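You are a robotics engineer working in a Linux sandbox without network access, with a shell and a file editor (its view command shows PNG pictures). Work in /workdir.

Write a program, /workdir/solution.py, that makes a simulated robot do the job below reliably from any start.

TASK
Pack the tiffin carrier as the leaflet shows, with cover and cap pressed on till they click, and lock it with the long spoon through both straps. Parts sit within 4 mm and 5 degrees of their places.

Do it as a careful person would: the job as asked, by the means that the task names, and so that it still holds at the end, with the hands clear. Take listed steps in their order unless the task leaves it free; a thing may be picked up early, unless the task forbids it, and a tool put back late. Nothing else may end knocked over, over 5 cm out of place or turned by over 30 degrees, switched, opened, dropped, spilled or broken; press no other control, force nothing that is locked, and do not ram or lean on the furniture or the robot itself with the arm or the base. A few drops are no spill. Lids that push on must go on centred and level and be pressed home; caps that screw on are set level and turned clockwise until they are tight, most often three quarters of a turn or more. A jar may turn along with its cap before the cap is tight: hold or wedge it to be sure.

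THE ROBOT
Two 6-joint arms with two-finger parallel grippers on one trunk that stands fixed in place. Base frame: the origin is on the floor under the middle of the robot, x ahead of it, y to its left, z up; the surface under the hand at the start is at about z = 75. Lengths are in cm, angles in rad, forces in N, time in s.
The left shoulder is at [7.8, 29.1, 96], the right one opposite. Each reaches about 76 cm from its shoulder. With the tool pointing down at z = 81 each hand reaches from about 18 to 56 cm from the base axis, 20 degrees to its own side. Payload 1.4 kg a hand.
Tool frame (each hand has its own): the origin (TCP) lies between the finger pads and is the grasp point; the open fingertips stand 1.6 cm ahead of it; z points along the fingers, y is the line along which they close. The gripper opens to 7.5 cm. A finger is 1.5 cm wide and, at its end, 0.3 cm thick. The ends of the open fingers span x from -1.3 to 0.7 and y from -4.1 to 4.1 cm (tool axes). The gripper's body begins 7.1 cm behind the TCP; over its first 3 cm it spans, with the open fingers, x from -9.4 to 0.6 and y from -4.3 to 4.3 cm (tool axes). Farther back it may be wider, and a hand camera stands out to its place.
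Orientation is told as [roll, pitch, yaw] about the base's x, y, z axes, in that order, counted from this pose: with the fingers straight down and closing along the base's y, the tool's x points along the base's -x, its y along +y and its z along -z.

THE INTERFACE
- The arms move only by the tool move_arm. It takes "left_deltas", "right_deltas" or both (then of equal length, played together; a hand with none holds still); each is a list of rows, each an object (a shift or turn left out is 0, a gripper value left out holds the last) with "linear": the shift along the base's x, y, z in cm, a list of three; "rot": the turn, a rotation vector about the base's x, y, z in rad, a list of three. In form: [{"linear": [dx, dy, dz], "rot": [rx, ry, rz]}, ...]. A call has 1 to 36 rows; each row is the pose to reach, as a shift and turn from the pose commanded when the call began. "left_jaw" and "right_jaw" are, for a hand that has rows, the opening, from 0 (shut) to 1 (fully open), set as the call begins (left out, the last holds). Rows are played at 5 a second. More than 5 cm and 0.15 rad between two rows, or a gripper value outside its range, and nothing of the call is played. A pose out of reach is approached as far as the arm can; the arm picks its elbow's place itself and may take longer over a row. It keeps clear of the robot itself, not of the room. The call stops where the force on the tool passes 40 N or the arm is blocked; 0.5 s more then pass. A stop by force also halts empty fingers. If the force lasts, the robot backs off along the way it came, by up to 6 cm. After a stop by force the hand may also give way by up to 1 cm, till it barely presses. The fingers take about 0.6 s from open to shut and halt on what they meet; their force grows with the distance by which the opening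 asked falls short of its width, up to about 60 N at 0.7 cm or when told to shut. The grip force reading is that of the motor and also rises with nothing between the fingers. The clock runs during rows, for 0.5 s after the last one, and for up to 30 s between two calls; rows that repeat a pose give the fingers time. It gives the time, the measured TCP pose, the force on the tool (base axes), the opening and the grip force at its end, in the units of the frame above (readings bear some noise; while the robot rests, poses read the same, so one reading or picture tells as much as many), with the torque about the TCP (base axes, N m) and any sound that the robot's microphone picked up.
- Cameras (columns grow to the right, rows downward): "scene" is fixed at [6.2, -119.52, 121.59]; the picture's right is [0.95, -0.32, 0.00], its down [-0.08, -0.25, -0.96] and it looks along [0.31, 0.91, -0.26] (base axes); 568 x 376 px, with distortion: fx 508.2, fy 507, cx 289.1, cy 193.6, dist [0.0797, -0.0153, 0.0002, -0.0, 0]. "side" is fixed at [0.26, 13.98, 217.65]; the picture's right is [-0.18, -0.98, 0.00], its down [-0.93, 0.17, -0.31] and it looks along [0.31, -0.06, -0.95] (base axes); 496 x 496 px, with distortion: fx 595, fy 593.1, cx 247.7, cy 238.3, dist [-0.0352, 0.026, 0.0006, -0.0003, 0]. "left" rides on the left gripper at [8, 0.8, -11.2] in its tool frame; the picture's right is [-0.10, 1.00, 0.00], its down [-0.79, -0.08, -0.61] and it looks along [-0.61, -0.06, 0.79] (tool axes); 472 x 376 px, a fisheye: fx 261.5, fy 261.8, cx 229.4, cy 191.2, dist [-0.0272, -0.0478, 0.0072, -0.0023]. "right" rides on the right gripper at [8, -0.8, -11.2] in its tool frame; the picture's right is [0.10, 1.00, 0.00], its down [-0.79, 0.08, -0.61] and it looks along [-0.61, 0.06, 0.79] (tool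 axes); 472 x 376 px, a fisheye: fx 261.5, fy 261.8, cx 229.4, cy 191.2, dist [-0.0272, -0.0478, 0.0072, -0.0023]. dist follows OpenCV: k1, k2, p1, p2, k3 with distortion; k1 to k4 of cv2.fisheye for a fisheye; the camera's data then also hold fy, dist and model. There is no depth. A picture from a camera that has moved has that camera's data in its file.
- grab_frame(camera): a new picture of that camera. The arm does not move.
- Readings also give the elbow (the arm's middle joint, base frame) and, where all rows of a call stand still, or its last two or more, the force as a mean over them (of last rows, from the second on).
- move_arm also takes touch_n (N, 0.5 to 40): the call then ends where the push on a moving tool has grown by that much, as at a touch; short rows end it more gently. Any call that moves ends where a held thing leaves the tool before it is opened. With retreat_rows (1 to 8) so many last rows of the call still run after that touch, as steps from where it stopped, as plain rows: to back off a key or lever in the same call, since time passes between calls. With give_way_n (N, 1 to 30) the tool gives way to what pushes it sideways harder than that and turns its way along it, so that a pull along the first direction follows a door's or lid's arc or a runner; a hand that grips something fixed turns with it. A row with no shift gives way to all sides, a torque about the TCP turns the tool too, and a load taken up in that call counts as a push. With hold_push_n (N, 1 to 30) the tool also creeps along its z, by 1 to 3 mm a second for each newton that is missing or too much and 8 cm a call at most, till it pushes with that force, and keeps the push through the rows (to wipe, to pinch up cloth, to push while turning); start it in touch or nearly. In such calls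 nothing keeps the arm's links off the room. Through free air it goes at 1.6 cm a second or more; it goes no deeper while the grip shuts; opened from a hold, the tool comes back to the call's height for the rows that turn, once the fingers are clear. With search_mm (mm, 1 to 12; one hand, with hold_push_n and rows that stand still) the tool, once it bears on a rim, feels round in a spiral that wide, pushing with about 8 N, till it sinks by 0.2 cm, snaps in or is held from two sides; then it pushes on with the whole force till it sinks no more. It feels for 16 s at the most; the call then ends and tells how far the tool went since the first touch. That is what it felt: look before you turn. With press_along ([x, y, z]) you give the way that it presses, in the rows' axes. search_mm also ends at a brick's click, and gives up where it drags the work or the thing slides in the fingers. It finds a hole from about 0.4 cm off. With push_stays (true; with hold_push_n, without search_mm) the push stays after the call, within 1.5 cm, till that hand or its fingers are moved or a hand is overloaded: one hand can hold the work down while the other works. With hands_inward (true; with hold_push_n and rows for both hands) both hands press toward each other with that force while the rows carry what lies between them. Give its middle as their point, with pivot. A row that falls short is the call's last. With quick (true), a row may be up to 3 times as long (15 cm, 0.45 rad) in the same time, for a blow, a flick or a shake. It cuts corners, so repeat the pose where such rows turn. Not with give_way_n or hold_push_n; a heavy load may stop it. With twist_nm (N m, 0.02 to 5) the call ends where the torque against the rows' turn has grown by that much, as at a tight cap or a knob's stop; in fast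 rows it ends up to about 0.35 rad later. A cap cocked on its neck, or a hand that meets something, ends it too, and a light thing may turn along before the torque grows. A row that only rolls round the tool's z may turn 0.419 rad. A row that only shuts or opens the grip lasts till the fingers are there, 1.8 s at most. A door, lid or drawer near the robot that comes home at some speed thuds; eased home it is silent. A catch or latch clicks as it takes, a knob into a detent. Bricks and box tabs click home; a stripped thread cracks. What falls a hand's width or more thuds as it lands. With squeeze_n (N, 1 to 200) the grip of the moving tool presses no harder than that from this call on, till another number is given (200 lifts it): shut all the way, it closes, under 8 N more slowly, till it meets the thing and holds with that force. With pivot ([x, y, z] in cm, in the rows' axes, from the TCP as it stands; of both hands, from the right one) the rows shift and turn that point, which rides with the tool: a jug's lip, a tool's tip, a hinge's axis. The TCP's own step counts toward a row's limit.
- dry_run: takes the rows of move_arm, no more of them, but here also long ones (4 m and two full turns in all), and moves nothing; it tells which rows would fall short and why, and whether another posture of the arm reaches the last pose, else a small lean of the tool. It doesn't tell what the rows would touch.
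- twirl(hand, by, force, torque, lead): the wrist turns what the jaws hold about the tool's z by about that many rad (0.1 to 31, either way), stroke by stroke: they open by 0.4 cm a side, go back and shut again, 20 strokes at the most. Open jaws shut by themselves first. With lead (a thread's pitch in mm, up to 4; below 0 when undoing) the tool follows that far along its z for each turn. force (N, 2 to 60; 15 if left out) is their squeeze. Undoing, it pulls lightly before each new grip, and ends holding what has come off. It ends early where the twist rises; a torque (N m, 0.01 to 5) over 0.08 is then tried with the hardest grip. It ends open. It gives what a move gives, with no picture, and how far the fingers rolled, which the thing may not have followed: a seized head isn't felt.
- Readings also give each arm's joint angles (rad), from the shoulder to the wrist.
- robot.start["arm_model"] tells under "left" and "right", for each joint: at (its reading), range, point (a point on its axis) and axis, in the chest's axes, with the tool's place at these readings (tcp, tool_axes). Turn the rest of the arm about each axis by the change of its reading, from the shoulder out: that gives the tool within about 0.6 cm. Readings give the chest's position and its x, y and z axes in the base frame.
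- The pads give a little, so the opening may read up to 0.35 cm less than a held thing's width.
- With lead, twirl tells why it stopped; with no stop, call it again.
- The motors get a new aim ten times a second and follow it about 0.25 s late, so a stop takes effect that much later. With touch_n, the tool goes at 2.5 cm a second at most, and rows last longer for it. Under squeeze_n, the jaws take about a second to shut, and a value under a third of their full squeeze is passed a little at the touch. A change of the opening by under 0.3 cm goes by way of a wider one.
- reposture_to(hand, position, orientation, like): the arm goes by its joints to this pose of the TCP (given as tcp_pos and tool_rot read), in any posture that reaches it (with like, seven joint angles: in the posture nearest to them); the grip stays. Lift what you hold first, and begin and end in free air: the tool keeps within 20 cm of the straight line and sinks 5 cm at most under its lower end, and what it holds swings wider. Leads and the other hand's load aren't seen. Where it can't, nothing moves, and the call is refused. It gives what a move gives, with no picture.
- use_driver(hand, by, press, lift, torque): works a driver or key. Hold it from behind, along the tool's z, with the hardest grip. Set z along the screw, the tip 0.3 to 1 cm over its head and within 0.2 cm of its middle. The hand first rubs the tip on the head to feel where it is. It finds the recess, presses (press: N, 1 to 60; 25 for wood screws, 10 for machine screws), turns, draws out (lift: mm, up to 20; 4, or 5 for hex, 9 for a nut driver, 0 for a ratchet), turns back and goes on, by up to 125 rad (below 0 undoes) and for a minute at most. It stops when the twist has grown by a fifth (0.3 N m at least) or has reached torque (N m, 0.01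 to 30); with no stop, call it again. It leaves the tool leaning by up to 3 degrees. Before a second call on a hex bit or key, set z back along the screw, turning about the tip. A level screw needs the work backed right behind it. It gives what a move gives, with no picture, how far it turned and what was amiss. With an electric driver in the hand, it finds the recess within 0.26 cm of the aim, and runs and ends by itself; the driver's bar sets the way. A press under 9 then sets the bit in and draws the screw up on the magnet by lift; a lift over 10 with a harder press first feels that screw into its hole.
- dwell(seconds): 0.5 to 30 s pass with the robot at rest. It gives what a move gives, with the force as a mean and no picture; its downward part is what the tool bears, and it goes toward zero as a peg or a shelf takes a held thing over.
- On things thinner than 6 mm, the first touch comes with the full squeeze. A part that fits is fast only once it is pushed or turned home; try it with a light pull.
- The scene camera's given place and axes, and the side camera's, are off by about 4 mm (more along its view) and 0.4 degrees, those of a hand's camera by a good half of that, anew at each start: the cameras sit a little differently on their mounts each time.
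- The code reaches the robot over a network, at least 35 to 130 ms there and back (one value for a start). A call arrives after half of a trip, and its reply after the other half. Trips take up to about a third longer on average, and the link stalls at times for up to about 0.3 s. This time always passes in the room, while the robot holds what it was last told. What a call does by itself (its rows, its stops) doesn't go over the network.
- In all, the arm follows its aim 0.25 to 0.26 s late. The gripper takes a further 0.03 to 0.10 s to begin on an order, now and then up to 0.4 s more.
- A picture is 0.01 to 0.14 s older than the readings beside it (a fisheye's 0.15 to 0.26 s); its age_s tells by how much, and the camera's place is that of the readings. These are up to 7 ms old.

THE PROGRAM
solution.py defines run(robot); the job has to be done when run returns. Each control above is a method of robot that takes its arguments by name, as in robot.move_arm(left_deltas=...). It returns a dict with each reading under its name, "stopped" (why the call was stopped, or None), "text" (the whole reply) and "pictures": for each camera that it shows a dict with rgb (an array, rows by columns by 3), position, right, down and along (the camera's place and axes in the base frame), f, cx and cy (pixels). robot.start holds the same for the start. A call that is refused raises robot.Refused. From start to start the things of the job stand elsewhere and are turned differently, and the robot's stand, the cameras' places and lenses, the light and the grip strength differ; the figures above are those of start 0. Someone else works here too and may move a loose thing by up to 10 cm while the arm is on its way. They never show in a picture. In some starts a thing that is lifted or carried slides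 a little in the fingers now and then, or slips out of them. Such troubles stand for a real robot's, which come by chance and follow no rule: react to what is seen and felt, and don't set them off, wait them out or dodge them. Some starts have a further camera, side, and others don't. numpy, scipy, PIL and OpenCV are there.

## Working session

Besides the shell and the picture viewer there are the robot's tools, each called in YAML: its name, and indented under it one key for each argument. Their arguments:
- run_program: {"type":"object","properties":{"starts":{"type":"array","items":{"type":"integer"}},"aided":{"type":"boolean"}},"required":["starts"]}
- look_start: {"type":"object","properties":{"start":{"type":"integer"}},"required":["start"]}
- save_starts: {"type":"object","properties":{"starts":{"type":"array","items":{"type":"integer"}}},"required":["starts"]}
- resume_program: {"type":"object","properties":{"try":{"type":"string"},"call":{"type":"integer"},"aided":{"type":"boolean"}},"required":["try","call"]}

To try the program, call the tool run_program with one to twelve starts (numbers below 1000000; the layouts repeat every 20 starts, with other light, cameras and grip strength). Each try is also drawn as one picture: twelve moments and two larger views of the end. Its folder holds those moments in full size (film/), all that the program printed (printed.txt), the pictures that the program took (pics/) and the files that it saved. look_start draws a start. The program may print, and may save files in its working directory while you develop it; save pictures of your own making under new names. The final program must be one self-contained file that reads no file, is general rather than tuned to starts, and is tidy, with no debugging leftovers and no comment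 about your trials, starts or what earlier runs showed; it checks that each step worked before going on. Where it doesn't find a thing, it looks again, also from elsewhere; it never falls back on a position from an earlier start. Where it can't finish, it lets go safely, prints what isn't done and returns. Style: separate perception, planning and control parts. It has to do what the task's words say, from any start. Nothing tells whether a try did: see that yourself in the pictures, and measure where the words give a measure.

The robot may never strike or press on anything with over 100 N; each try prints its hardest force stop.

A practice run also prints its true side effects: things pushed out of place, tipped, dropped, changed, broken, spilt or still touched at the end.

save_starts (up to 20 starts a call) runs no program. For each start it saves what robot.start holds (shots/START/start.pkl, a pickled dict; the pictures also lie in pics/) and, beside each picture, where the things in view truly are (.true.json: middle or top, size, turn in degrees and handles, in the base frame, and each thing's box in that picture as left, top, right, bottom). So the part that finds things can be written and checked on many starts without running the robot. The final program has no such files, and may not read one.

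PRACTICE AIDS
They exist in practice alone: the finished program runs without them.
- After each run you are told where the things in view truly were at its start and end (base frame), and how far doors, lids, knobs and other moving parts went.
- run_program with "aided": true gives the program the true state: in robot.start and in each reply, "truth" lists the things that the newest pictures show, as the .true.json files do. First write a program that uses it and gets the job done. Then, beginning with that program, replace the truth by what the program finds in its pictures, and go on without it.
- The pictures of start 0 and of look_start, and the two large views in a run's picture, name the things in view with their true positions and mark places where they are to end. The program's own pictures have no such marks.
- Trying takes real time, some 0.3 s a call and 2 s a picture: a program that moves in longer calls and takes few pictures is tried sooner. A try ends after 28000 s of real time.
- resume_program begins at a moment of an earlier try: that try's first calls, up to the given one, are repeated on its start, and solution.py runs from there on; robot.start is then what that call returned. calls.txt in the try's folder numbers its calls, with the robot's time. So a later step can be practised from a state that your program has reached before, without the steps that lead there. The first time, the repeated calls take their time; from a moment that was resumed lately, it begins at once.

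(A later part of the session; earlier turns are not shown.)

```bash
cd /workdir; cat src/i_plan.py
```

```text
# ======================================================================================
# Planning 2: choosing hands, grips, free spots and routes.
# ======================================================================================

def gaps(solids, places, points, reach=4.0):
    """For each place of a set of convex solids, about how far the nearest of some points is, up to a reach."""
    corner = np.vstack([solid.points for solid in solids])
    middle, half = (corner.max(0) + corner.min(0)) / 2, np.ptp(corner, axis=0) / 2 + reach
    least = np.full(len(places), reach)
    for first in range(0, len(places), 200):
        some = places[first:first + 200]
        centres = some[:, :3, :3] @ middle + some[:, :3, 3]
        near = points[(np.abs(points - centres.mean(0)) < np.abs(centres - centres.mean(0)).max(0) + np.linalg.norm(half)).all(1)]
        local = (some[:, :3, :3].transpose(0, 2, 1) @ (near.T - centres[:, :, None])).astype(np.float32)
        place, point = np.nonzero((np.abs(local) < half[:, None]).all(1))
        within = (local[place, :, point] + middle).T
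        for solid in solids:
            np.minimum.at(least, first + place, (solid.planes[:, :3] @ within + solid.planes[:, 3:]).max(0))
    return least


def vertices(solids, places):
    points = np.vstack([solid.points[solid.hull.vertices] for solid in solids])
    return points @ places[:, :3, :3].transpose(0, 2, 1) + places[:, None, :3, 3]


def tightness(gap, least, comfortable):
    """No cost where there is comfortable room, 3 at the least room, endless below that."""
    return np.where(gap > least, 3 * np.square(np.clip((comfortable - gap) / (comfortable - least), 0, 1)), np.inf)


def spines(name, poses):
    return spine_of(name) @ poses[:, :3, :3].transpose(0, 2, 1) + poses[:, None, :3, 3]


def free_room(name, poses, points):
    """How far the nearest of some points would be from a thing in each pose."""
    return KDTree(points[:, :2]).query(spines(name, poses)[..., :2])[0].min(1) - RADII[name]


class Lattice:
    """The ways between two tool poses. A node gives the share of the swing round the arm's foot, the distance from it, and the height."""
    MOVES = [move for move in itertools.product((0, 1), (-1, 0, 1), (-1, 0, 1)) if any(move)]

    def __init__(self, start, target, foot):
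        self.foot = foot
        (self.bearing, r0, z0, self.yaw, self.tilt), (bearing, r1, z1, yaw, tilt) = self._polar(start), self._polar(target)
        self.swing, self.spin, self.retilt = bearing - self.bearing, yaw - self.yaw, turn_of(self.tilt.T @ tilt)
        self.scales = np.array([np.linalg.norm([45 * self.swing, 14 * self.spin, *(20 * self.retilt), 0.1]), 1, 1])
        axes = np.linspace(0, 1, int(self.scales[0] / 3) + 2), self._levels(r0, r1, np.arange(18, 63, 3.0)), self._levels(z0, z1, np.arange(78, 104, 2.0))
        self.nodes = np.stack(np.meshgrid(*axes, indexing='ij'), -1).reshape(-1, 3)
        self.first, self.last = self.nearest(np.arange(len(self.nodes)), np.array([(0, r0, z0), (1, r1, z1)]))
        index = np.pad(np.arange(len(self.nodes)).reshape([len(axis) for axis in axes]), 1, constant_values=-1)
        links = np.hstack([(index.ravel(), np.roll(index, np.negative(move), (0, 1, 2)).ravel()) for move in self.MOVES])
        self.links = links[:, (links >= 0).all(0)]

    def _polar(self, tool):
        """Bearing, distance and height from the foot, the heading beyond that bearing, and the tilt that is left."""
        x, y = tool[:2, 3] - self.foot[:2]
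        bearing, heading = np.arctan2(y, x), np.arctan2(-tool[0, 1], tool[1, 1])
        return bearing, np.hypot(x, y), tool[2, 3], wrap(heading - bearing), turn(-Z * heading) @ tool[:3, :3]

    @staticmethod
    def _levels(a, b, regular):
        return np.unique(np.append(regular[np.minimum(np.abs(regular - a), np.abs(regular - b)) > 0.8], (a, b)))

    def tools(self, nodes):
        share, distance, height = nodes.T
        bearing = self.bearing + share * self.swing
        places = np.stack([self.foot[0] + distance * np.cos(bearing), self.foot[1] + distance * np.sin(bearing), height], -1)
        tilts = self.tilt @ Rotation.from_rotvec(share[:, None] * self.retilt).as_matrix()
        return poses_of(places, about(2, bearing + self.yaw + share * self.spin) @ tilts)

    def nearest(self, among, points):
        return np.array(among)[np.linalg.norm((self.nodes[among] - points[:, None]) * self.scales, axis=-1).argmin(1)]

    def cheapest(self, tolls):
        """The numbers of the nodes on the cheapest way, or None."""
        a, b = self.links[:, np.isfinite(tolls[self.links]).all(0)]
        places = np.column_stack([self.tools(self.nodes)[:, :3, 3], 0.5 * self.scales[0] * self.nodes[:, 0]])
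        costs = (np.linalg.norm(places[a] - places[b], axis=1) + 1e-6) * (tolls[a] + tolls[b])
        before = dijkstra(csr_matrix((costs, (a, b)), (len(tolls),) * 2), indices=self.first, return_predecessors=True)[1]
        path = [self.last]
        while before[path[0]] >= 0:
            path.insert(0, before[path[0]])
        return path if path[0] == self.first else None

    def rounded(self, path, passes):
        """Steps of about a centimetre along a way, with its corners rounded."""
        keys = self.nodes[path]
        lengths = np.append(0, np.cumsum(np.linalg.norm(np.diff(keys, axis=0) * self.scales, axis=1) + 1e-6))
        steps = np.stack([np.interp(np.linspace(0, lengths[-1], int(lengths[-1]) + 3), lengths, column) for column in keys.T], -1)
        for _ in range(passes):
            steps[1:-1] = (steps[:-2] + steps[1:-1] + steps[2:]) / 3
        return steps


class Transfer:
    """A thing, the hand and grip to take it with, and the pose to bring it to, if that is known yet; final if that is its seat."""

    def __init__(self, name, hand, grip, goal, cost, final=False, spare=GRIP_SPARE):
        self.name, self.hand, self.grip, self.goal, self.cost, self.final, self.spare = name, hand, grip, goal, cost, final, spare


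class Planner:
    HOVER, BERTH = 6.0, 3.0
    WRIST = Block(corners((-13.2, -1.5), (-3.7, 3.7), (-24, -14)))

    def __init__(self, world):
        self.world = world
        self.fixtures, self.barred, self.failed = np.zeros((0, 3)), [], []

    def distrust(self, name, grips):
        """A cost, by hand and grip, for being like a grip that has failed."""
        costs = np.zeros((len(HANDS), len(grips)))
        for transfer in self.failed:
            alike = np.linalg.norm((grips - transfer.grip)[:, :3, :3], axis=(1, 2)) < 0.4
            costs[HANDS.index(transfer.hand)] += 0.6 * alike * (transfer.name == name)
        return costs

    def held_amiss(self, name):
        """Whether a thing is in a grip that has failed more than once."""
        holder = self.world.parent[name]
        return holder in HANDS and self.distrust(name, self.grips(name)[0])[HANDS.index(holder), 0] > 1

    def joints(self, hand, tools):
        """The true joint angles for tool poses in the room."""
        return self.world.kinematics[hand].solve(inverse(self.world.stand(hand)) @ tools)

    def room(self, hand, tools):
        """How much spare the arm has, in rad at its joints; its own body and the poses that it could not pass count alike."""
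        arm = self.world.kinematics[hand]
        room = np.minimum(arm.room(self.joints(hand, tools) - self.world.joint_error(hand)), 0.07 * arm.body_gap(tools))
        for barred in (tool for holder, tool in self.barred if holder == hand):
            room = np.minimum(room, 0.07 * (np.linalg.norm((tools - barred) * (6, 6, 6, 1), axis=(-2, -1)) - 1.5))
        return room

    def strain(self, hand, tools):
        return tightness(self.room(hand, tools), 0.06, 0.35)

    def obstacles(self, but=()):
        world = self.world
        clouds = [apply(world.pose(name), cloud_of(name)) for name in world.local
                  if name not in BOARDS and name not in but and world.parent[name] not in HANDS]
        return np.vstack(clouds + [self.fixtures])

    def floor_gap(self, points):
        return (points[..., 2] - TABLE - BOARD * (self.world.over_boards(points) > -0.25)).min(-1)

    def footroom(self, hand, tool):
        """How far a hand could sink from a pose till it, or what it holds, meets the table or a board."""
        world = self.world
        points = [vertices([bulk_of(name)], (tool @ world.local[name])[None]) for name in world.children(hand)]
        return float(self.floor_gap(np.hstack(points + [vertices(hand_solids(world.postures[hand].opening), tool[None])]))[0])

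    def trespass(self, points):
        """Beyond the boards stand other things, which are not mapped."""
        beyond = self.world.beyond_boards(points) - 1 - 0.4 * np.maximum(points[..., 2] - TABLE - 10, 0)
        return 0.15 * np.square(np.maximum(beyond, 0)).max(-1)

    def overhang(self, points):
        """A cost for holding a thing where it would fall off the table."""
        return np.clip(self.world.before_boards(points), 0, 6)

    def crowding(self, tools, opening, points):
        solids = hand_solids(opening)
        body = vertices(solids[4:], tools)
        return (tightness(gaps(solids, tools, points), 0.2, 1.8) + tightness(self.floor_gap(body), 0.8, 3) + self.trespass(body)
                + tightness(self.floor_gap(vertices(solids[:4], tools)), 0.08, 0.15))

    def grips(self, name):
        """The grips to choose from, with their costs by hand; a held thing has only the one."""
        holder = self.world.parent[name]
        if holder in HANDS:
            return inverse(self.world.local[name])[None], np.array([[0 if hand == holder else np.inf] for hand in HANDS])
        grips, costs = grips_of(name)
        return grips, costs + self.distrust(name, grips)

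    def lift(self, name):
        """How far straight up the fingers have to go from a thing to be clear."""
        return self.HOVER if self.world.parent[name] is None or name == 'spoon' else max(self.HOVER, run_up(name)[2])

    def headroom(self, hand):
        """How far an empty hand should rise to be above the things around it."""
        tool, points = self.world.pose(hand), self.obstacles()
        near = points[np.linalg.norm(points[:, :2] - tool[:2, 3], axis=1) < 7]
        rises = np.arange(0, near[:, 2].max(initial=TABLE + 3) + 3.5 - tool[2, 3], 0.5)
        return max((rise for rise in rises if self.room(hand, shifted(tool, Z * rise)) > 0.02), default=0.0)

    def stands_level(self, name):
        return self.world.parent[name] is None and tilt_of(self.world.pose(name)) < 0.03

    def effort(self, name, places, way, spare, points=None):
        """The cost, by hand, place and grip, of holding a thing anywhere on a straight way from these places."""
        tools = places[:, None] @ self.grips(name)[0]
        ways = np.reshape(way, (-1, 1, 3)) + 0 * tools[..., :3, 3]
        _, first, back = np.unique(np.round(tools.reshape(-1, 16), 2) + 0.0, axis=0, return_index=True, return_inverse=True)
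        shape, tools, ways = tools.shape[:2], tools.reshape(-1, 4, 4)[first], ways.reshape(-1, 3)[first]

        def at(share, chosen=slice(None)):
            moved = tools[chosen].copy()
            moved[:, :3, 3] += share * ways[chosen]
            return moved
        costs = np.array([np.maximum(self.strain(hand, at(0)), self.strain(hand, at(1))) for hand in HANDS])
        useful = np.isfinite(costs).any(0)
        if points is not None and useful.any():
            shares = np.linspace(0, 1, int(np.linalg.norm(ways[0]) / 2.5) + 2)
            costs[:, useful] += np.max([self.crowding(at(share, useful), WIDTHS[name] + spare, points) for share in shares], 0)
        return costs[:, back.ravel()].reshape((2,) + shape)

    def picking(self, name, points):
        """The cost, by hand and grip, of taking a thing up from where it is."""
        costs = self.grips(name)[1]
        if self.world.parent[name] in HANDS:
            return costs
        return costs + self.effort(name, self.world.pose(name)[None], Z * self.lift(name), GRIP_SPARE, points)[:, 0]

    def seating(self, name, points):
        seats = self.world.pose(SEATS[name][0]) @ seat_poses(name)
        costs = self.effort(name, seats, seats[:, :3, :3] @ run_up(name), RELEASE_SPARE, points)
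        return seats, costs + self.overhang((seats @ pose(run_up(name)))[:, :3, 3])[:, None]

    def _best(self, name, costs, goals, final=False):
        hand, goal, grip = np.unravel_index(np.argmin(costs), costs.shape)
        cost = float(costs[hand, goal, grip])
        return Transfer(name, HANDS[hand], self.grips(name)[0][grip], goals[goal], cost, final) if np.isfinite(cost) else None

    def to_seat(self, name):
        """The best way to take a part straight to its seat, or None."""
        points = self.obstacles(but=[name])
        seats, costs = self.seating(name, points)
        return self._best(name, costs + self.picking(name, points)[:, None], seats, final=True)

    def to_any(self, name, goals, extra):
        """The best way to put a thing down at one of some goals, each with a cost of its own, or None."""
        if not len(goals):
            return None
        points = self.obstacles(but=[name])
        costs = self.picking(name, points)[:, None] + extra[:, None]
        rough = (costs + self.effort(name, goals, Z * self.HOVER, RELEASE_SPARE)).min((0, 2))
        chosen = np.argsort(rough)[:16]
        return self._best(name, costs[:, chosen] + self.effort(name, goals[chosen], Z * self.HOVER, RELEASE_SPARE, points), goals[chosen])

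    def to_spot(self, name, onward=None, shunned=None):
        """The best way to put a thing down on a free spot from which it is easy to go on; onward is that cost by hand and grip."""
        goals = self.spots(name, 3.0, np.arange(0, 2 * np.pi, np.pi / 2 if name in ROUND else np.pi / 6))
        others = self.obstacles(but=[name])
        if shunned is not None:
            others = np.vstack([others, ring(PLATE_RADIUS + 2, 0, 16) + shunned, shunned])
        crowded = tightness(free_room(name, goals, others), 1.5, 5.0)
        goals, crowded = goals[np.isfinite(crowded)], crowded[np.isfinite(crowded)]
        tools = goals[:, None] @ grips_of(name)[0]
        again = np.array([self.strain(hand, tools) for hand in HANDS]) + grips_of(name)[1] + (0 if onward is None else onward[:, None])
        way = np.linalg.norm(goals[:, :3, 3] - self.world.pose(name)[:3, 3], axis=1)
        return self.to_any(name, goals, again.min((0, 2)) + crowded + 0.02 * way)

    def lies_oddly(self, name):
        """Whether a cap or pot has tumbled, or lies in the carrier beside its seat."""
        world, parent = self.world, self.world.parent[name]
        return name in ROLLING and parent not in HANDS and (tilt_of(world.pose(name)) > 0.2 or (parent and seat_error(name, world.local[name])[0] > 0.8))

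    def to_hand(self, name):
        """The best way to take up a part that lies oddly, with a grip that lets it be turned upright; or None."""
        place, points, options = self.world.pose(name), self.obstacles(but=[name]), []
        if self.world.parent[name] is not None:
            points = np.vstack([points, apply(self.world.pose('bread'), TIN_MOUTH)])
        grips, costs = odd_grips(name, place)
        ups = np.array([tool_axes(0, lean, roll)[2] for lean in np.arange(-0.6, 0.8, 0.15) for roll in (-0.75, 0, 0.75)])
        tools, widths = place @ grips, np.array([width_of(name, grip) for grip in grips])
        costs = costs + self.distrust(name, grips) + unsteadiness(name, np.arccos(np.clip((grips[:, 2, :3] @ ups.T).max(1), -1, 1))) / 2
        costs += [np.maximum(self.strain(hand, tools), self.strain(hand, pose(Z * self.lift(name)) @ tools)) for hand in HANDS]
        for width, spare in itertools.product(set(widths), (GRIP_SPARE, 1.4, 0.9)):
            chosen = np.flatnonzero((widths == width) & np.isfinite(costs).any(0))
            for opening in (width, width + spare / 2):
                chosen = chosen[gaps(hand_solids(opening), tools[chosen], points) > 0.05] if len(chosen) else chosen
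            if len(chosen):
                around = np.vstack([points, apply(place, cloud_of(name))])
                total = costs[:, chosen] + np.max([self.crowding(pose(Z * rise) @ tools[chosen], width + spare, around) for rise in (0, 0.7, 2, 4)], 0)
                hand, best = np.unravel_index(np.argmin(total), total.shape)
                options.append(Transfer(name, HANDS[hand], grips[chosen[best]], None, float(total[hand, best]) - spare / 2, spare=spare))
        return min((option for option in options if np.isfinite(option.cost)), key=lambda option: option.cost, default=None)

    def to_topple(self, name):
        """The best way to put a held cap or pot down aslant, so that it falls upright or else at least onto its side; or None."""
        local, others = self.world.local[name], self.obstacles(but=[name])
        slants = np.array([pose(0 * Z, tool_axes(0, lean, roll) @ local[:3, :3])
                           for lean in np.arange(-0.9, 1.0, 0.1) for roll in np.arange(-0.9, 1.0, 0.15)])
        slants[:, :2, 3], slants[:, 2, 3] = -slants[:, :2, 2] * HEIGHTS[name] / 2, -(slants[:, 2, :3] @ cloud_of(name).T).min(1)
        spots = self.spots(name, 4.0, np.arange(12) * np.pi / 6)
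        crowded = tightness(free_room(name, spots, others), 2.5, 7.0)
        costs = unsteadiness(name, np.arccos(np.clip(slants[:, 2, 2], -1, 1)))
        best = np.argsort(costs + self.crowding(spots[np.argmin(crowded)] @ slants @ inverse(local), WIDTHS[name] + RELEASE_SPARE, others[:0]))[:8]
        way = np.linalg.norm(spots[:, :3, 3] - self.world.pose(name)[:3, 3], axis=1)
        again = np.min([self.strain(hand, np.array([grip_at(place, 0, 0.2, TABLE) for place in spots[:, :3, 3]])) for hand in HANDS], 0)
        return self.to_any(name, (spots[:, None] @ slants[best]).reshape(-1, 4, 4), ((crowded + again + 0.02 * way)[:, None] + costs[best]).ravel())

    def toward_seat(self, name):
        """The next transfer for a part: to its seat, or else to a spot from which that is easier."""
        for other in set(self.world.held()) - {name}:
            return self.to_spot(other)
        if self.lies_oddly(name):
            return self.to_hand(name)
        direct = None if self.held_amiss(name) else self.to_seat(name)
        if direct and (self.world.parent[name] is not None or direct.cost < (12 if name == 'spoon' else 4)):
            return direct
        if name in self.world.held():
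            return self.to_spot(name) or (self.to_topple(name) if name in ROLLING else None)
        relay = self.to_spot(name, self.seating(name, self.obstacles(but=[name]))[1].min(1))
        if relay and (direct is None or relay.cost + 2 < direct.cost):
            return relay
        return direct or self.clear_around(name)

    def clear_around(self, name):
        """Takes the nearest loose part away from a thing that can't be gripped."""
        place = self.world.pose(name)[:3, 3]
        near = sorted((np.linalg.norm(self.world.pose(other)[:3, 3] - place), other) for other in self.loose() if other not in (name, 'spoon'))
        return next(filter(None, (self.to_spot(other, shunned=place) for distance, other in near if distance < 16)), None)

    def loose(self):
        return [name for name in ORDER if self.world.parent[name] is None]

    def spots(self, name, step, yaws):
        """Poses in which a thing would stand level, on the table or on a board; the spoon's are a little above that."""
        world, radius = self.world, RADII[name] + 0.8
        boards = np.vstack(world.board_corners())
        low, high = boards.min(0) + (2.5, 4, 0), boards.max(0) - (0, 4, 0)
        poses = np.array([upright(place, yaw) for place in corners(*map(np.arange, low[:2], high[:2], (step, step)), (TABLE,)) for yaw in yaws])
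        points = spines(name, poses)
        inside = world.over_boards(points)
        level = (inside > radius).all(1) | (inside < -radius).all(1)
        within = (points[..., :2] >= low[:2] - 0.01).all(-1) & (points[..., 1] < high[1]) & (world.beyond_boards(points) < -radius - 1)
        poses[:, 2, 3] += BOARD * (inside[:, 0] > 0) + 2.0 * (name == 'spoon')
        return poses[level & within.all(1)]

    def station_costs(self, stations):
        """For poses of the frame: how hard it is to bring every part there."""
        total, middle = np.zeros(len(stations)), upright((36, 0, TABLE), np.pi / 2)
        for name in self.loose():
            grips, grip_costs = grips_of(name)
            seats = pose(Z * (seat_height(name) - SEATS[name][1][2])) @ seat_poses(name)[::3 if name in ROUND else 1]
            tools = (middle @ seats)[:, None] @ grips
            fitting = self.crowding(tools.reshape(-1, 4, 4), WIDTHS[name] + RELEASE_SPARE, apply(middle, cloud_of('frame'))).reshape(tools.shape[:2])
            picking = np.minimum(self.picking(name, self.obstacles(but=[name, 'frame'])), grip_costs + (25 if name == 'spoon' else 5))
            easiest = np.full(len(stations), 40.0)
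            for hand, costs in zip(HANDS, picking[:, None] + fitting):
                best = np.argsort(costs.ravel())[:150]
                seat, grip = np.unravel_index(best, costs.shape)
                ends = [stations[:, None] @ (seats[seat] @ pose(share * run_up(name)) @ grips[grip]) for share in (0, 1)]
                starts = (stations[:, None] @ seats[seat] @ pose(run_up(name)))[..., :3, 3]
                strains = np.maximum(*(self.strain(hand, end) for end in ends))
                easiest = np.minimum(easiest, (costs.ravel()[best] + strains + self.overhang(starts)).min(1))
            total += easiest
        return total

    def toward_station(self):
        """The next transfer that gets the frame to a good place to work at; None once it stands at one."""
        for other in set(self.world.held()) - {'frame'}:
            return self.to_spot(other)
        world, stations = self.world, self.spots('frame', 2.0, np.arange(8) * np.pi / 8)
        rooms = {name: free_room('frame', stations, apply(world.pose(name), cloud_of(name))) for name in self.loose()}
        crowded = sum(np.minimum(tightness(room, 2.0, 4.5), np.inf if name == 'spoon' else 3.0) for name, room in rooms.items())
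        stations, crowded = stations[crowded < 7], crowded[crowded < 7]
        *costs, staying = self.station_costs(np.concatenate([stations, world.pose('frame')[None]]))
        way = np.linalg.norm(stations[:, :3, 3] - world.pose('frame')[:3, 3], axis=1)
        costs = costs + crowded + 1.5 * (stations[:, 2, 3] > TABLE) + 0.05 * way
        move = self.to_any('frame', np.concatenate([stations, stations @ upright((0, 0, 0), np.pi)]), np.tile(costs, 2))
        if self.stands_level('frame') and (move is None or staying < move.cost + 2):
            return None
        for name in self.loose():
            if move and world.parent['frame'] is None and free_room('frame', move.goal[None], apply(world.pose(name), cloud_of(name)))[0] < 2.0:
                return self.to_spot(name, shunned=move.goal[:3, 3])
        return move

    def arm_points(self, hand):
        """Points on a hand, on what it holds and on its forearm."""
        world = self.world
        tool, joints, _ = world.kinematics[hand].chain(world.true_joints(hand))
        links = [spaced(a, b, 3) + side for a, b in zip(joints[2:4], joints[3:5]) for side in 4 * np.vstack([np.eye(3), -np.eye(3)])]
        held = [apply(world.pose(name), cloud_of(name)) for name in world.children(hand)]
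        own = np.vstack([spaced(a, b, 4, 0) for solid in hand_solids(world.postures[hand].opening) for a, b, _, _ in solid.edges()])
        return np.vstack([apply(world.pose(hand), own), *links, *held])

    def hand_gap(self, hand, tools, opening, points, reach):
        """How near some points are to a hand and its wrist, at each pose."""
        unrolled = tools @ pose(-4.4 * X) @ poses_of(0, about(2, -self.joints(hand, tools)[:, 5])) @ pose(4.4 * X)
        return np.minimum(gaps(hand_solids(opening), tools, points, reach), gaps([self.WRIST], unrolled, points, reach))

    def clearance(self, hand, tools, opening, points, other_arm):
        """The least room, at each pose, around a hand and what it holds; the other arm needs a wider berth than the things."""
        room = [self.hand_gap(hand, tools, opening, points, 4.0), self.hand_gap(hand, tools, opening, other_arm, 4.0 + self.BERTH) - self.BERTH,
                self.floor_gap(vertices(hand_solids(opening), tools))]
        for name in self.world.children(hand):
            places = tools @ self.world.local[name]
            room += [gaps([bulk_of(name)], places, points), self.floor_gap(vertices([bulk_of(name)], places))]
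        return np.min(room, 0)

    def hazard(self, hand, tools, opening):
        """A cost for passing low near things that may have been moved, and for carrying where a fall would do harm."""
        world = self.world
        body = vertices(hand_solids(opening), tools)
        lowest, cost = body[..., 2].min(1), 0.5 * self.trespass(body)
        for name in world.children(hand):
            load = vertices([bulk_of(name)], tools @ world.local[name])
            lowest = np.minimum(lowest, load[..., 2].min(1))
            cost += np.clip(0.4 * (self.floor_gap(load) - 3), 0, 2) + self.overhang(load.mean(1))
        near = [np.clip(apply(world.pose(name), cloud_of(name))[:, 2].max() + 2 - lowest, 0, 1)
                * (np.linalg.norm(tools[:, :2, 3] - world.pose(name)[:2, 3], axis=1) < 17) for name in self.loose()]
        return cost + 2.5 * np.max(near, 0, initial=0)

    def route(self, hand, target, opening):
        """Tool poses from here to a target, round the arm's foot, by the way of least toll; or None."""
        lattice = Lattice(self.world.pose(hand), target, self.world.kinematics[hand].base)
        around, ends = (self.obstacles(), self.arm_points(other_hand(hand))), np.array([self.world.pose(hand), target])
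        end_gaps, least_room = self.clearance(hand, ends, opening, *around), min(0.03, self.room(hand, ends).min() - 0.01)

        def tolls(tools, slack):
            """The cost of each centimetre at some poses. Right above its ends a way may be as narrow as it is there."""
            room, toll = self.room(hand, tools), np.full(len(tools), np.inf)
            tools, reached = tools[room > least_room], room > least_room
            gap = self.clearance(hand, tools, opening, *around)
            aside = np.linalg.norm(tools[:, None, :2, 3] - ends[:, :2, 3], axis=-1) + 0.3 * np.abs(tools[:, None, 2, 3] - ends[:, 2, 3])
            narrow = np.where(gap > np.minimum((end_gaps + 0.4 * aside).min(1), 1.0) - slack, 3 * np.square(np.maximum(3 - gap, 0)), np.inf)
            toll[reached] = 1 + narrow + 20 * np.maximum(0.2 - room[reached], 0) + self.hazard(hand, tools, opening)
            return toll
        toll = tolls(lattice.tools(lattice.nodes), 0.1)
        for _ in range(8):
            path = lattice.cheapest(toll)
            if path is None:
                break
            for rounding in (8, 2):
                steps = lattice.rounded(path, rounding)
                blocked = np.isinf(tolls(lattice.tools(steps), 0.4))
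                if not blocked.any():
                    return lattice.tools(steps)
            toll[lattice.nearest(path[1:-1] or path, steps[blocked])] = np.inf
        return None

    def viewpoints(self, hand, point, distance, count, taken=(), across=0 * X, shunned=None):
        """Tool poses from which the camera sees a point clear of the fingers: from different sides, apart from where some views
        were taken, if possible across a direction, and well away from some points."""
        world, foot = self.world, self.world.kinematics[hand].base
        outward = np.arctan2(*(point - foot)[1::-1])
        tools, costs = [], []
        for yaw, lean, farther in itertools.product(np.linspace(-1.5, 1.5, 11), (0.1, 0.3, 0.5, 0.7), (0, 5, 10, 16)):
            R = tool_axes(outward + yaw, lean)
            tools.append(pose(point - R @ (world.mounts[hand][:3, 3] + (distance + farther) * unit(np.array([-0.27, 0, 1]))), R))
            level = np.linalg.norm(across) * 3 * (0.7 - lean)
            costs.append(0.2 * abs(yaw) + 0.2 * farther + lean + level + 4 * (turn(Z * (outward + yaw))[:, 0] @ across) ** 2)
        tools, chosen, opening = np.array(tools), [], world.postures[hand].opening
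        room = self.clearance(hand, tools, opening, self.obstacles(), self.arm_points(other_hand(hand)))
        costs = costs + self.strain(hand, tools) + tightness(room, 1.5, 4)
        if shunned is not None:
            costs += tightness(self.hand_gap(hand, tools, opening, shunned, 10.0), 4.5, 10)
        costs += 0.2 * np.maximum(24 - np.linalg.norm(tools[:, :2, 3] - foot[:2], axis=1), 0)
        for view in taken:
            costs += 0.3 * np.maximum(12 - np.linalg.norm((tools @ world.mounts[hand] - view.picture.given)[:, :3, 3], axis=1), 0)
        while len(chosen) < count and np.isfinite(costs.min()):
            chosen.append(tools[np.argmin(costs)])
            costs[np.abs(tools[:, :3, 1] @ chosen[-1][:3, 1]) > 0.8] = np.inf
        return chosen


def other_hand(hand):
    return HANDS[hand == HANDS[0]]
```

```bash
cd /workdir; cat src/k_arm.py src/l_rig.py
```

```text
# ======================================================================================
# Control 1: an arm that follows joint paths in spite of its friction.
# ======================================================================================

class Friction:
    """A moving joint stops short of its command by a load's share plus a drag against its way."""
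    SCATTER = np.array([2.0, 2.8, 3.2, 3.0, 3.0, 2.5]) * 1e-3

    def __init__(self):
        self.terms = np.array([[0, 0, 0, 0, 0, 0], [5, 13, 11, 8.5, 7, 7.5]]).T * 1e-3
        self.spread = np.tile(np.diag([3e-3, 2.5e-3]) ** 2, (6, 1, 1))

    def lag(self, side):
        return self.terms[:, 0] + side * self.terms[:, 1]

    def doubt(self, load, drag=0.0):
        self.spread[:, 0, 0] += np.square(load)
        self.spread[:, 1, 1] += np.square(drag)

    def learn(self, lag, side, moved):
        for j in np.flatnonzero(moved):
            row = np.array([1.0, side[j]])
            variance = row @ self.spread[j] @ row + self.SCATTER[j] ** 2
            gain = self.spread[j] @ row / variance
            self.terms[j] += gain * np.clip(lag[j] - row @ self.terms[j], -3 * np.sqrt(variance), 3 * np.sqrt(variance))
            self.spread[j] -= np.outer(gain, row @ self.spread[j])


class Arm:
    MOST_ROWS, FULL_OPENING, FULL_SQUEEZE, STILL = 36, 7.5, 200, 0.002
    STIFFNESS = np.array([80, 80, 80, 10, 10, 10.0])

    def __init__(self, robot, hand):
        self.robot, self.hand = robot, hand
        self.kinematics = Kinematics(robot.start, hand)
        self.friction = Friction()
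        self.side, self.bend, self.astray, self.clicked = np.zeros(6), np.zeros(6), False, False
        self.load, self.load_centre = 0.0, np.zeros(3)
        self.read(robot.start)
        self.command = self.joints.copy()

    def read(self, reply):
        def value(name):
            return reply[self.hand + '_' + name]
        self.reading = value('tcp_pos'), value('tool_rot'), value('joint angles')
        axes = Rotation.from_euler('xyz', value('tool_rot')).as_matrix() @ TOOL_DOWN
        self.joints = self.kinematics.solve(pose(value('tcp_pos'), axes))
        self.opening, self.force = float(value('opening')), np.array(value('force'), float)

    def posture(self):
        return Posture(self.joints, self.side, self.opening, self.load)

    def rows(self, commands):
        """Rows for joint commands; their turns run on beyond half a turn without a jump."""
        start, turned, rows = self.kinematics.tool(self.command), np.zeros(3), []
        for tool in self.kinematics.tool(np.array(commands)):
            short = turn_of(tool[:3, :3] @ start[:3, :3].T)
            turned = min(short, short - 2 * np.pi * unit(short), key=lambda way: np.linalg.norm(way - turned))
            rows.append({'linear': (tool[:3, 3] - start[:3, 3]).tolist(), 'rot': turned.tolist()})
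        return rows

    def divided(self, commands):
        """The commands, with more put in where a step would be too long for one row."""
        for before, after in zip([self.command] + commands[:-1], commands):
            step = twist_between(*self.kinematics.tool(np.array([before, after])))
            yield from np.linspace(before, after, int(max(np.linalg.norm(step[:3]) / 4.6, np.linalg.norm(step[3:]) / 0.14)) + 2)[1:]

    def send(self, commands, opening=None, **options):
        """Plays joint commands, one a row; returns why it stopped early, or None."""
        commands = list(self.divided(commands))[:self.MOST_ROWS]
        options[self.hand + '_deltas'] = self.rows(commands)
        if opening is not None:
            options[self.hand + '_jaw'] = float(np.clip(opening / self.FULL_OPENING, 0, 1))
        try:
            reply = self.robot.move_arm(**options)
        except self.robot.Refused as refusal:
            self.astray = True
            return str(refusal)
        self.read(reply)
        self.command = np.array(commands[-1])
        self.clicked |= bool(re.search(r'heard:.*(snap|click)', reply['text']))
        stopped = reply.get('stopped') or ('out of reach' in reply['text'] and 'the %s hand fell short' % self.hand)
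        if stopped:
            self.command, self.bend, self.astray = self.joints.copy(), np.zeros(6), True
            self.friction.doubt(0.008)
        return stopped or None

    def lead_for(self, joints, force, point):
        """How far the commands must lead the soft joints for an upward force (N) at a point of the tool."""
        tool, points, axes = self.kinematics.chain(joints)
        return 0.01 * force * np.cross(axes, apply(tool, point) - points)[:, 2] / self.STIFFNESS

    def follow(self, path, play, free=True, **options):
        """Leads each joint by its lag, play and load, so that the links follow the path. In free air the lags are learnt."""
        before, farthest = self.joints, self.joints + play * self.side
        command, commands, run = self.command - self.bend, [], np.zeros(6)
        for links in path:
            step = links - farthest
            moving = (np.abs(step) > self.STILL) | ((step * self.side > 0) & (run > 0))
            run = np.where(moving, np.where(step * self.side > 0, run, 0) + np.abs(step), run)
            self.side = np.where(moving, np.sign(step), self.side)
            farthest = np.where(moving, links, farthest)
            command = np.where(moving, links - play * self.side + self.friction.lag(self.side), command)
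            self.bend = self.lead_for(links, 9.81 * self.load, self.load_centre)
            commands.append(command + self.bend)
        stopped = self.send(commands + commands[-1:], **options)
        travel = min(1.0, float(np.linalg.norm(self.joints - before)))
        self.friction.doubt(2.5e-3 * np.sqrt(travel) + 2e-4, 1e-3 * np.sqrt(travel))
        if free and not stopped:
            self.friction.learn(command - self.joints, self.side, run > 0.007)
        return stopped

    def grip(self, opening, rows=4, **options):
        return self.send([self.command] * rows, opening, **options)

    def press(self, force, point):
        """Stays in place and presses down with a force (N) at a point of the tool."""
        bend = self.lead_for(self.joints, -force, point)
        commands = list(np.linspace(self.command, self.command + bend - self.bend, 7)[1:])
        self.bend = bend
        return self.send(commands + commands[-1:])

    def bear(self, load, centre=(0, 0, 0)):
        """From now on the hand carries this mass (kg), with its centre at this point of the tool."""
        self.friction.doubt(0.3 * self.lead_for(self.joints, 9.81 * (load - self.load), centre))
        self.load, self.load_centre = load, np.array(centre, float)

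    def recall(self):
        """After a stop the commanded pose is unknown; this sets it to where the arm is."""
        position, orientation, like = self.reading
        joints, self.astray = self.joints.copy(), False
        try:
            self.read(self.robot.reposture_to(hand=self.hand, position=position, orientation=orientation, like=like))
        except self.robot.Refused:
            return
        self.command, self.bend = joints, np.zeros(6)
        self.friction.terms[:, 0] = 0
        self.friction.doubt(0.004)


# ======================================================================================
# Control 2: moving the hands to true poses in the room, and looking.
# ======================================================================================

class Trouble(Exception):
    """A step did not go as planned and has to be taken up afresh."""


class Rig:
    SUBSETS = [list(joints) for count in (1, 2, 3, 4, 6) for joints in itertools.combinations(range(6), count)]

    def __init__(self, robot):
        self.robot = robot
        self.arms = {hand: Arm(robot, hand) for hand in HANDS}
        mounts = {hand: inverse(arm.kinematics.tool(arm.joints)) @ Picture(hand, robot.start['pictures'][hand]).given
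                  for hand, arm in self.arms.items()}
        self.world = World({hand: arm.kinematics for hand, arm in self.arms.items()}, mounts, self.postures())
        self.planner = Planner(self.world)

    def postures(self):
        return {hand: arm.posture() for hand, arm in self.arms.items()}

    def sync(self):
        self.world.assume(self.postures())

    def look(self, hand):
        picture = Picture(hand, self.robot.grab_frame(camera=hand)['pictures'][hand])
        arm = self.arms[hand]
        arm.joints = arm.kinematics.solve(picture.given @ inverse(self.world.mounts[hand]))
        self.sync()
        return View(picture, self.postures())

    def _links(self, hand, tools):
        """The joint angles, with their play but without the other errors, that bring the tool to true poses."""
        world, arm = self.world, self.arms[hand]
        joints = self.planner.joints(hand, tools)
        first, last = (world.joint_error(hand, Posture(at, np.zeros(6), 0, arm.load)) for at in (arm.joints, joints[-1]))
        return joints - first - np.linspace(0, 1, len(joints))[:, None] * (last - first)

    def _follow(self, hand, links, **options):
        stopped = self.arms[hand].follow(links, self.world.errors[hand][World.PLAY], **options)
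        self.sync()
        return stopped

    def play(self, hand, tools, speed, **options):
        """Moves through poses, the first of them the present one, at a speed in cm a row; returns why it stopped, or None."""
        links = self._links(hand, tools)
        effort = np.maximum(np.linalg.norm(np.diff(tools[:, :3, 3], axis=0), axis=1), 40 * np.linalg.norm(np.diff(links, axis=0), axis=1))
        way = np.append(0, np.cumsum(effort + 1e-9))
        parts = int(way[-1] / speed / 27) + 1
        rows = int(way[-1] / speed / parts) + 4
        pace = np.minimum(np.minimum(np.arange(rows) + 1, np.arange(rows)[::-1] + 1), 4)
        for part in range(parts):
            at = (part + np.cumsum(pace) / pace.sum()) * way[-1] / parts
            stopped = self._follow(hand, np.stack([np.interp(at, way, column) for column in links.T], -1), **options)
            if stopped:
                return stopped
        return None

    def line(self, hand, target, speed=1.5, **options):
        start = self.world.pose(hand)
        return self.play(hand, np.array([blend(start, target, s) for s in np.linspace(0, 1, 12)]), speed, **options)

    def go(self, hand, target, speed=1.5, **options):
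        stopped = self.line(hand, target, speed, **options)
        if stopped:
            raise Trouble(stopped)

    def sweep(self, hand, target):
        """Moves high above everything, where no route is needed."""
        start, end = (self.planner.joints(hand, tool) for tool in (self.world.pose(hand), target))
        self.play(hand, self.world.stand(hand) @ self.world.kinematics[hand].tool(np.linspace(start, end, 12)), 3.2)

    def steady(self, hand):
        if self.arms[hand].astray:
            self.arms[hand].recall()
            self.sync()

    def rehearse(self, *moves):
        """Asks the robot whether its arms would get through some moves (hand, poses), one after the other; bars the pose where not."""
        commands, steps, count = {hand: [arm.command] for hand, arm in self.arms.items()}, [], Arm.MOST_ROWS // len(moves)
        for mover, tools in moves:
            tools = tools[np.linspace(0, len(tools) - 1, count).astype(int)]
            steps += [(mover, tool) for tool in tools]
            for hand in HANDS:
                commands[hand] += list(self._links(hand, tools)) if hand == mover else commands[hand][-1:] * count
        try:
            text = self.robot.dry_run(**{hand + '_deltas': self.arms[hand].rows(commands[hand][1:]) for hand, _ in moves})['text']
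        except self.robot.Refused:
            return True
        rows = [int(row) for row in re.findall(r'fall short: row (\d+)', text)]
        if rows and 'other arm' not in text:
            self.planner.barred.append(steps[min(rows) - 1])
        elif rows:
            self.planner.barred.append(steps[min(min(rows), count) - 1])
        return not rows

    def plan(self, hand, target, opening=0.0, *further):
        """A route to a pose, if there is one that the robot can follow and that leaves room for some further moves."""
        self.steady(hand)
        for _ in range(4):
            tools = self.planner.route(hand, target, max(self.arms[hand].opening, opening))
            if tools is None or self.rehearse((hand, tools), *further):
                return tools
            if any(self.planner.room(mover, poses).min() < 0 for mover, poses in ((hand, target), *further)):
                break
        return None

    def drive(self, hand, tools, opening=None):
        stopped = self.play(hand, tools, 2.2 if self.arms[hand].load else 3.2, opening=opening)
        if stopped:
            if 'held thing' not in stopped:
                self.planner.barred.append((hand, self.world.pose(hand)))
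            raise Trouble(stopped)

    def travel(self, hand, target, opening=None, *further):
        tools = self.plan(hand, target, opening or 0.0, *further)
        if tools is None:
            self.planner.barred.append((hand, target))
            raise Trouble('no clear way for the %s hand' % hand)
        self.drive(hand, tools, opening)

    def grip(self, hand, opening, **options):
        stopped = self.arms[hand].grip(opening, **options)
        self.sync()
        return stopped

    def press(self, hand, force, point):
        stopped = self.arms[hand].press(force, point)
        self.sync()
        return stopped

    def offset(self, hand, target, focus):
        """The twist, at a pose that rides with the tool, that is still missing to a target."""
        return twist_between(self.world.pose(hand) @ focus, target @ focus)

    def trim(self, hand, target, focus, tolerances, onward, tries=10):
        """Sticking joints can't creep: backs off those that matter and brings them up again, from the side that suits the way onward.
        Tells whether the hand had to move."""
        arm, world = self.arms[hand], self.world
        for attempt in range(tries + 1):
            miss = self.offset(hand, target, focus) / tolerances
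            jacobian = arm.kinematics.jacobian(arm.joints)
            coming = np.linalg.solve(jacobian, np.append(world.pose(hand)[:3, :3].T @ onward, np.zeros(3)))
            slopes = adjoint(inverse(focus)) @ jacobian / np.array(tolerances)[:, None]
            best, steps = miss @ miss, None
            if best < 1 + 0.3 * attempt or attempt == tries:
                break
            for subset in self.SUBSETS:
                part = slopes[:, subset]
                step = np.linalg.solve(part.T @ part + np.eye(len(subset)) / 0.05 ** 2, part.T @ miss)
                cost = np.square(miss - part @ step).sum() + 0.3 * np.square(part * Friction.SCATTER[subset]).sum()
                if cost < best:
                    best, steps = cost, np.zeros(6)
                    steps[subset] = step
            if steps is None:
                break
            sides = np.where(np.abs(coming) > 0.004, np.sign(coming), np.where(np.abs(steps) > 0.009, np.sign(steps), arm.side + (arm.side == 0)))
            goal = arm.joints + world.errors[hand][World.PLAY] * arm.side + steps
            back = np.where(steps == 0, 0, np.where(steps * sides > 0.009, steps, 0.011 * sides))
            stopped = self._follow(hand, [goal - share * back for share in (1, 1, 0.6, 0.3, 0)])
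            if stopped:
                raise Trouble(stopped)
        return attempt > 0
```

```bash
cd /workdir; cat src/m_watch.py src/n_fitting.py
```

```text
# ======================================================================================
# Control 3: keeping track of the things.
# ======================================================================================

SURVEY = [(24, 46, 103, 0.2, 0.12), (36, 38, 102, 0.0, 0.5), (26, 20, 103, 0.1, 0.1), (35, 10, 102, -0.15, 0.5), (27, 6, 102, -0.6, 0.15)]
HIDDEN = -1.0
SEARCH_ORDER = BOARDS + ('lid', 'cap', 'dal', 'rice', 'bread', 'cover', 'pot', 'frame', 'spoon')


def survey_pose(hand, x, y, z, yaw, lean):
    side = 1 if hand == 'left' else -1
    return pose((x, side * y, z), tool_axes(side * yaw, lean))


class Watch:
    def __init__(self, rig):
        self.rig, self.world, self.planner, self.finder = rig, rig.world, rig.planner, Finder(rig.world)
        self.lost, self.surveys = set(), 0

    def park(self, hand):
        target = survey_pose(hand, *SURVEY[0])
        if np.linalg.norm((self.world.pose(hand) - target)[:3, 3]) > 5:
            self.rig.travel(hand, target)

    def survey(self):
        """Views of the whole work place from high above it, each time from a little elsewhere."""
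        views, shift = [], (0, 3, -3)[self.surveys % 3]
        self.surveys += 1
        self.rig.sweep('right', survey_pose('right', *SURVEY[0]))
        for hand, stops in (('left', SURVEY[::-1]), ('right', SURVEY)):
            for x, y, z, yaw, lean in stops:
                self.rig.sweep(hand, survey_pose(hand, x + shift, y, z, yaw, lean + 0.03 * shift))
                views.append(self.rig.look(hand))
        return views

    def discover(self):
        views = []
        for _ in range(3):
            views += self.survey()
            for name in SEARCH_ORDER:
                if name not in self.world.local and not self.finder.find(name, views) and name in BOARDS:
                    break
            if len(self.world.local) == len(SEARCH_ORDER):
                self.planner.fixtures = apply(self.world.pose('spoon'), SPOON_RESTS)
                return
            self.rig.sweep('right', survey_pose('right', *SURVEY[0]))
        raise Trouble('not found: ' + ', '.join(name for name in SEARCH_ORDER if name not in self.world.local))

    def track(self, view, name):
        """Fits a thing, after the top tier if it is the frame, where it is expected or near there if that is plainly better.
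        Returns the agreement of each part."""
        tiers = [part for part in EARED if self.world.parent[part] == name and part not in self.lost]
        parts, best = tiers[-1:] + [name], None
        for size in (0, 0.25, 0.8):
            trial = self.world.copy()
            trial.shake(name, size)
            fits = [take_in(trial, view, part, GOOD) for part in parts]
            count = sum(fit.count for fit in fits if fit)
            value = sum(agreement(fit) * fit.count for fit in fits if fit) / max(count, 1)
            if best is None or (value > max(best[0], 0.68) and count > 0.7 * best[1]):
                best = value + 0.06 + 4 / max(count, 1), count, trial, fits
            if best[0] > (0.88 if tiers else 0.94) or self.world.parent[name] not in (None, *HANDS):
                break
        self.world.adopt(best[2])
        return {part: agreement(fit) if fit else HIDDEN for part, fit in zip(parts, best[3])}

    def observe(self, view, names):
        """Follows the named things closely and the others as far as they agree; returns the agreements of the named ones."""
        world, agreements = self.world, {}
        for name in names:
            if name not in agreements:
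                agreements = {**self.track(view, name), **agreements}
        for name in [name for name in world.local if name not in agreements and name not in self.lost]:
            fit = take_in(world, view, name, 0.7)
            if fit and fit.share() < 0.4 and fit.count > 60 and world.parent[name] is None and name not in BOARDS + ('frame',):
                if not self.finder.find(name, [view], world.pose(name)[:3, 3], 0.3):
                    self.lost.add(name)
        return [agreements[name] for name in names]

    def glance(self, hands, *names):
        """Looks with these hands; returns the best agreement of each named thing."""
        return dict(zip(names, np.max([self.observe(self.rig.look(hand), names) for hand in hands], 0)))

    def views_of(self, point, distance, count, taken=()):
        """Views of a point from different sides, one after the other, by the nearer free hand first."""
        free = [hand for hand in HANDS if not self.world.children(hand)]
        for hand in sorted(free, key=lambda h: np.linalg.norm(self.world.kinematics[h].base - point)):
            if other_hand(hand) in free:
                self.park(other_hand(hand))
            for tool in self.planner.viewpoints(hand, point, distance, count, taken):
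                route = self.rig.plan(hand, tool)
                if route is not None:
                    self.rig.drive(hand, route)
                    yield self.rig.look(hand)

    def locate(self, name):
        """Looks for a thing that is not where it was: around there, then wherever it seems to be, and all over. Tells whether it was found."""
        world, views = self.world, []
        place = point = world.pose(name)[:3, 3]
        for attempt in range(4):
            high = name == 'frame' or self.finder.in_carrier(name, point)
            for view in self.views_of(np.append(point[:2], TABLE + 6 * high), 34 if name == 'frame' else 26, 2, views):
                views.append(view)
                self.observe(view, [])
                if len(views) > 1:
                    evidence, found = self.finder.search(name, views, point, dropped=True)
                    if evidence > SURE:
                        world.adopt(found)
                        self.observe(view, [name])
                        return True
            if attempt == 1 and not world.held():
                for hand in HANDS:
                    self.park(hand)
                views += self.survey()
            evidence, found = max((self.finder.search(name, views, near, dropped=True) for near in (place, None)), key=lambda result: result[0])
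            point = found.pose(name)[:3, 3] if evidence > LIKELY else place + 10 * turn(Z * 2.1 * attempt)[0]
        if evidence > LIKELY:
            world.adopt(found)
        return evidence > LIKELY

    def catch_up(self):
        """Finds the lost things again, the frame first; the loose ones can wait while a hand is full."""
        for name in sorted(self.lost, key=lambda name: name != 'frame'):
            if name == 'frame' or not self.world.held():
                if not self.locate(name):
                    raise Trouble('the %s was not found' % name)
                self.lost.discard(name)
                if name != 'frame' and self.world.pose(name)[2, 3] > TABLE + 0.1 and self.finder.in_carrier(name, self.world.pose(name)[:3, 3]):
                    self.world.attach(name, SEATS[name][0])


# ======================================================================================
# Control 4: bringing a held part to its seat, by sight.
# ======================================================================================

class Fitting:
    STRIDE, SHORT, DEEP, TRIES = 3.5, 0.5, 0.9, 6
    FORCES = (7, 13, 20, 27)

    def __init__(self, watch, transfer):
        self.watch, self.rig, self.world = watch, watch.rig, watch.world
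        self.name, self.hand, self.base = transfer.name, transfer.hand, SEATS[transfer.name][0]
        self.seat = inverse(self.world.pose(self.base)) @ transfer.goal
        self.way, self.length = unit(run_up(self.name)), float(np.linalg.norm(run_up(self.name)))
        self.eyes, self.allowance = [self.hand], np.zeros(3)

    def aim(self, distance):
        """The tool's pose that has the part this far before its seat."""
        return self.world.pose(self.base) @ self.seat @ pose(self.way * distance + self.allowance) @ inverse(self.world.local[self.name])

    def stroke(self, start, end):
        return np.array([self.aim(distance) for distance in np.linspace(start, end, 18)])

    def misses(self, points):
        """How far some points of the part are from their places."""
        return apply(inverse(self.world.pose(self.base) @ self.seat) @ self.world.pose(self.name), points) - points

    def ahead(self, points=np.zeros((1, 3))):
        return float((self.misses(points) @ self.way).max())

    def on_the_way(self):
        miss = self.misses(np.zeros(3))
        return np.linalg.norm(miss - self.ahead() * self.way) < 1.5 and -1 < self.ahead() < self.length

    def look(self):
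        seen = self.watch.glance(self.eyes, *dict.fromkeys((self.name, 'frame', self.base)))
        if HIDDEN < seen[self.name] <= GOOD:
            raise Trouble('the %s is not seen in the hand' % self.name)
        return max(seen['frame'], seen[self.base]) > GOOD

    def move(self, distance, speed=0.6):
        touching = distance < gates_of(self.name)[0][0]
        stopped = self.rig.line(self.hand, self.aim(distance), speed, free=not touching)
        if stopped:
            raise Trouble(stopped)
        if touching:
            self.world.shake('frame', 0.04)
            self.world.shake(self.name, 0.04)
        self.look()

    def advance(self, distance):
        for step in np.linspace(self.ahead(), distance, int(abs(self.ahead() - distance) / self.STRIDE) + 2)[1:]:
            self.move(step)
            if self.ahead() > step + 1.0:
                raise Trouble('the %s is held up' % self.name)

    def pass_gate(self, gate, points):
        """Lines up before a narrow place and goes in; backs off and lines up again if the part is held up."""
        if self.ahead(points) < gate - 0.35:
            return
        if self.name == 'spoon':
            tolerances = (0.3, 0.1, 0.05, 0.06, 0.02, 0.02)
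        else:
            tolerances = (0.06, 0.06, 0.3, 0.025, 0.025, 0.5) if self.name in ROUND else (0.05, 0.15, 0.3, 0.03, 0.02, 0.03)
        for _ in range(self.TRIES):
            self.advance(gate + self.SHORT)
            for _ in range(3):
                focus = self.world.local[self.name] @ pose(points.mean(0))
                onward = -(self.world.pose(self.name)[:3, :3] @ self.way)
                if not self.rig.trim(self.hand, self.aim(gate + self.SHORT), focus, tolerances, onward):
                    break
                self.look()
            self.move(max(gate - self.DEEP, -0.3), 0.35)
            if self.ahead(points) < gate - 0.35:
                self.allowance = np.zeros(3)
                return
            miss = self.misses(points).mean(0)
            self.allowance = np.clip(self.allowance - (0.7 * miss + 0.04 * np.sign(miss)) * (1 - np.abs(self.way)), -0.3, 0.3)
        raise Trouble('the %s does not go in' % self.name)

    def press(self):
        """Presses ever harder till the part clicks, then eases off."""
        arm, centre = self.rig.arms[self.hand], self.world.local[self.name][:3, 3]
        for force in self.FORCES:
            if arm.clicked or self.rig.press(self.hand, force, centre):
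                break
        if not arm.astray:
            self.rig.press(self.hand, 1.0, centre)
        if not arm.clicked:
            raise Trouble('the %s did not click' % self.name)

    def bring_in(self):
        rig, arm = self.rig, self.rig.arms[self.hand]
        if not self.on_the_way():
            self.watch.park(other_hand(self.hand))
            rig.travel(self.hand, self.aim(self.length), None, (self.hand, self.stroke(self.length, 0)))
            self.world.shake(self.name, 0.08)
            self.world.shake('frame', 0.04)
        if self.name == 'spoon':
            self.post_lookout()
        if not self.look():
            self.watch.lost.add('frame')
            raise Trouble('the carrier is not where it was')
        arm.clicked = False
        for gate, points in gates_of(self.name):
            self.pass_gate(gate, points)
        if self.ahead() > 1.0:
            self.advance(0.6)
        if self.name == 'spoon':
            for _ in range(self.TRIES):
                if abs(self.ahead()) > 0.12:
                    self.move(0, 0.35)
            return
        arm.bear(0.0)
        self.move(-0.3, 0.35)
        if self.ahead() > 0.35:
            raise Trouble('the %s does not go home' % self.name)
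        if self.name in PRESSED:
            self.press()

    def withdraw(self):
        if self.on_the_way():
            self.rig.go(self.hand, self.world.pose(self.hand) @ self.world.local[self.name] @ pose(self.way * (self.length - self.ahead()))
                        @ inverse(self.world.local[self.name]), 0.6, free=False)

    def post_lookout(self):
        """Has the other hand's camera watch the slots from the side."""
        world, planner, other = self.world, self.rig.planner, other_hand(self.hand)
        seat = world.pose(self.base) @ self.seat
        swept = np.vstack([planner.arm_points(self.hand) - seat[:3, 0] * gone for gone in np.linspace(0, self.ahead(), 4)])
        for _ in range(3):
            for tool in planner.viewpoints(other, seat[:3, 3], 21, 2, (), seat[:3, 0], swept):
                swerved = pose(2.0 * unit((tool - self.aim(0))[:3, 3])) @ self.stroke(self.ahead(), -1.5)
                route = self.rig.plan(other, tool, 0.0, (self.hand, swerved))
                if route is not None:
                    self.rig.drive(other, route)
                    self.eyes = [other, self.hand]
                    return
```

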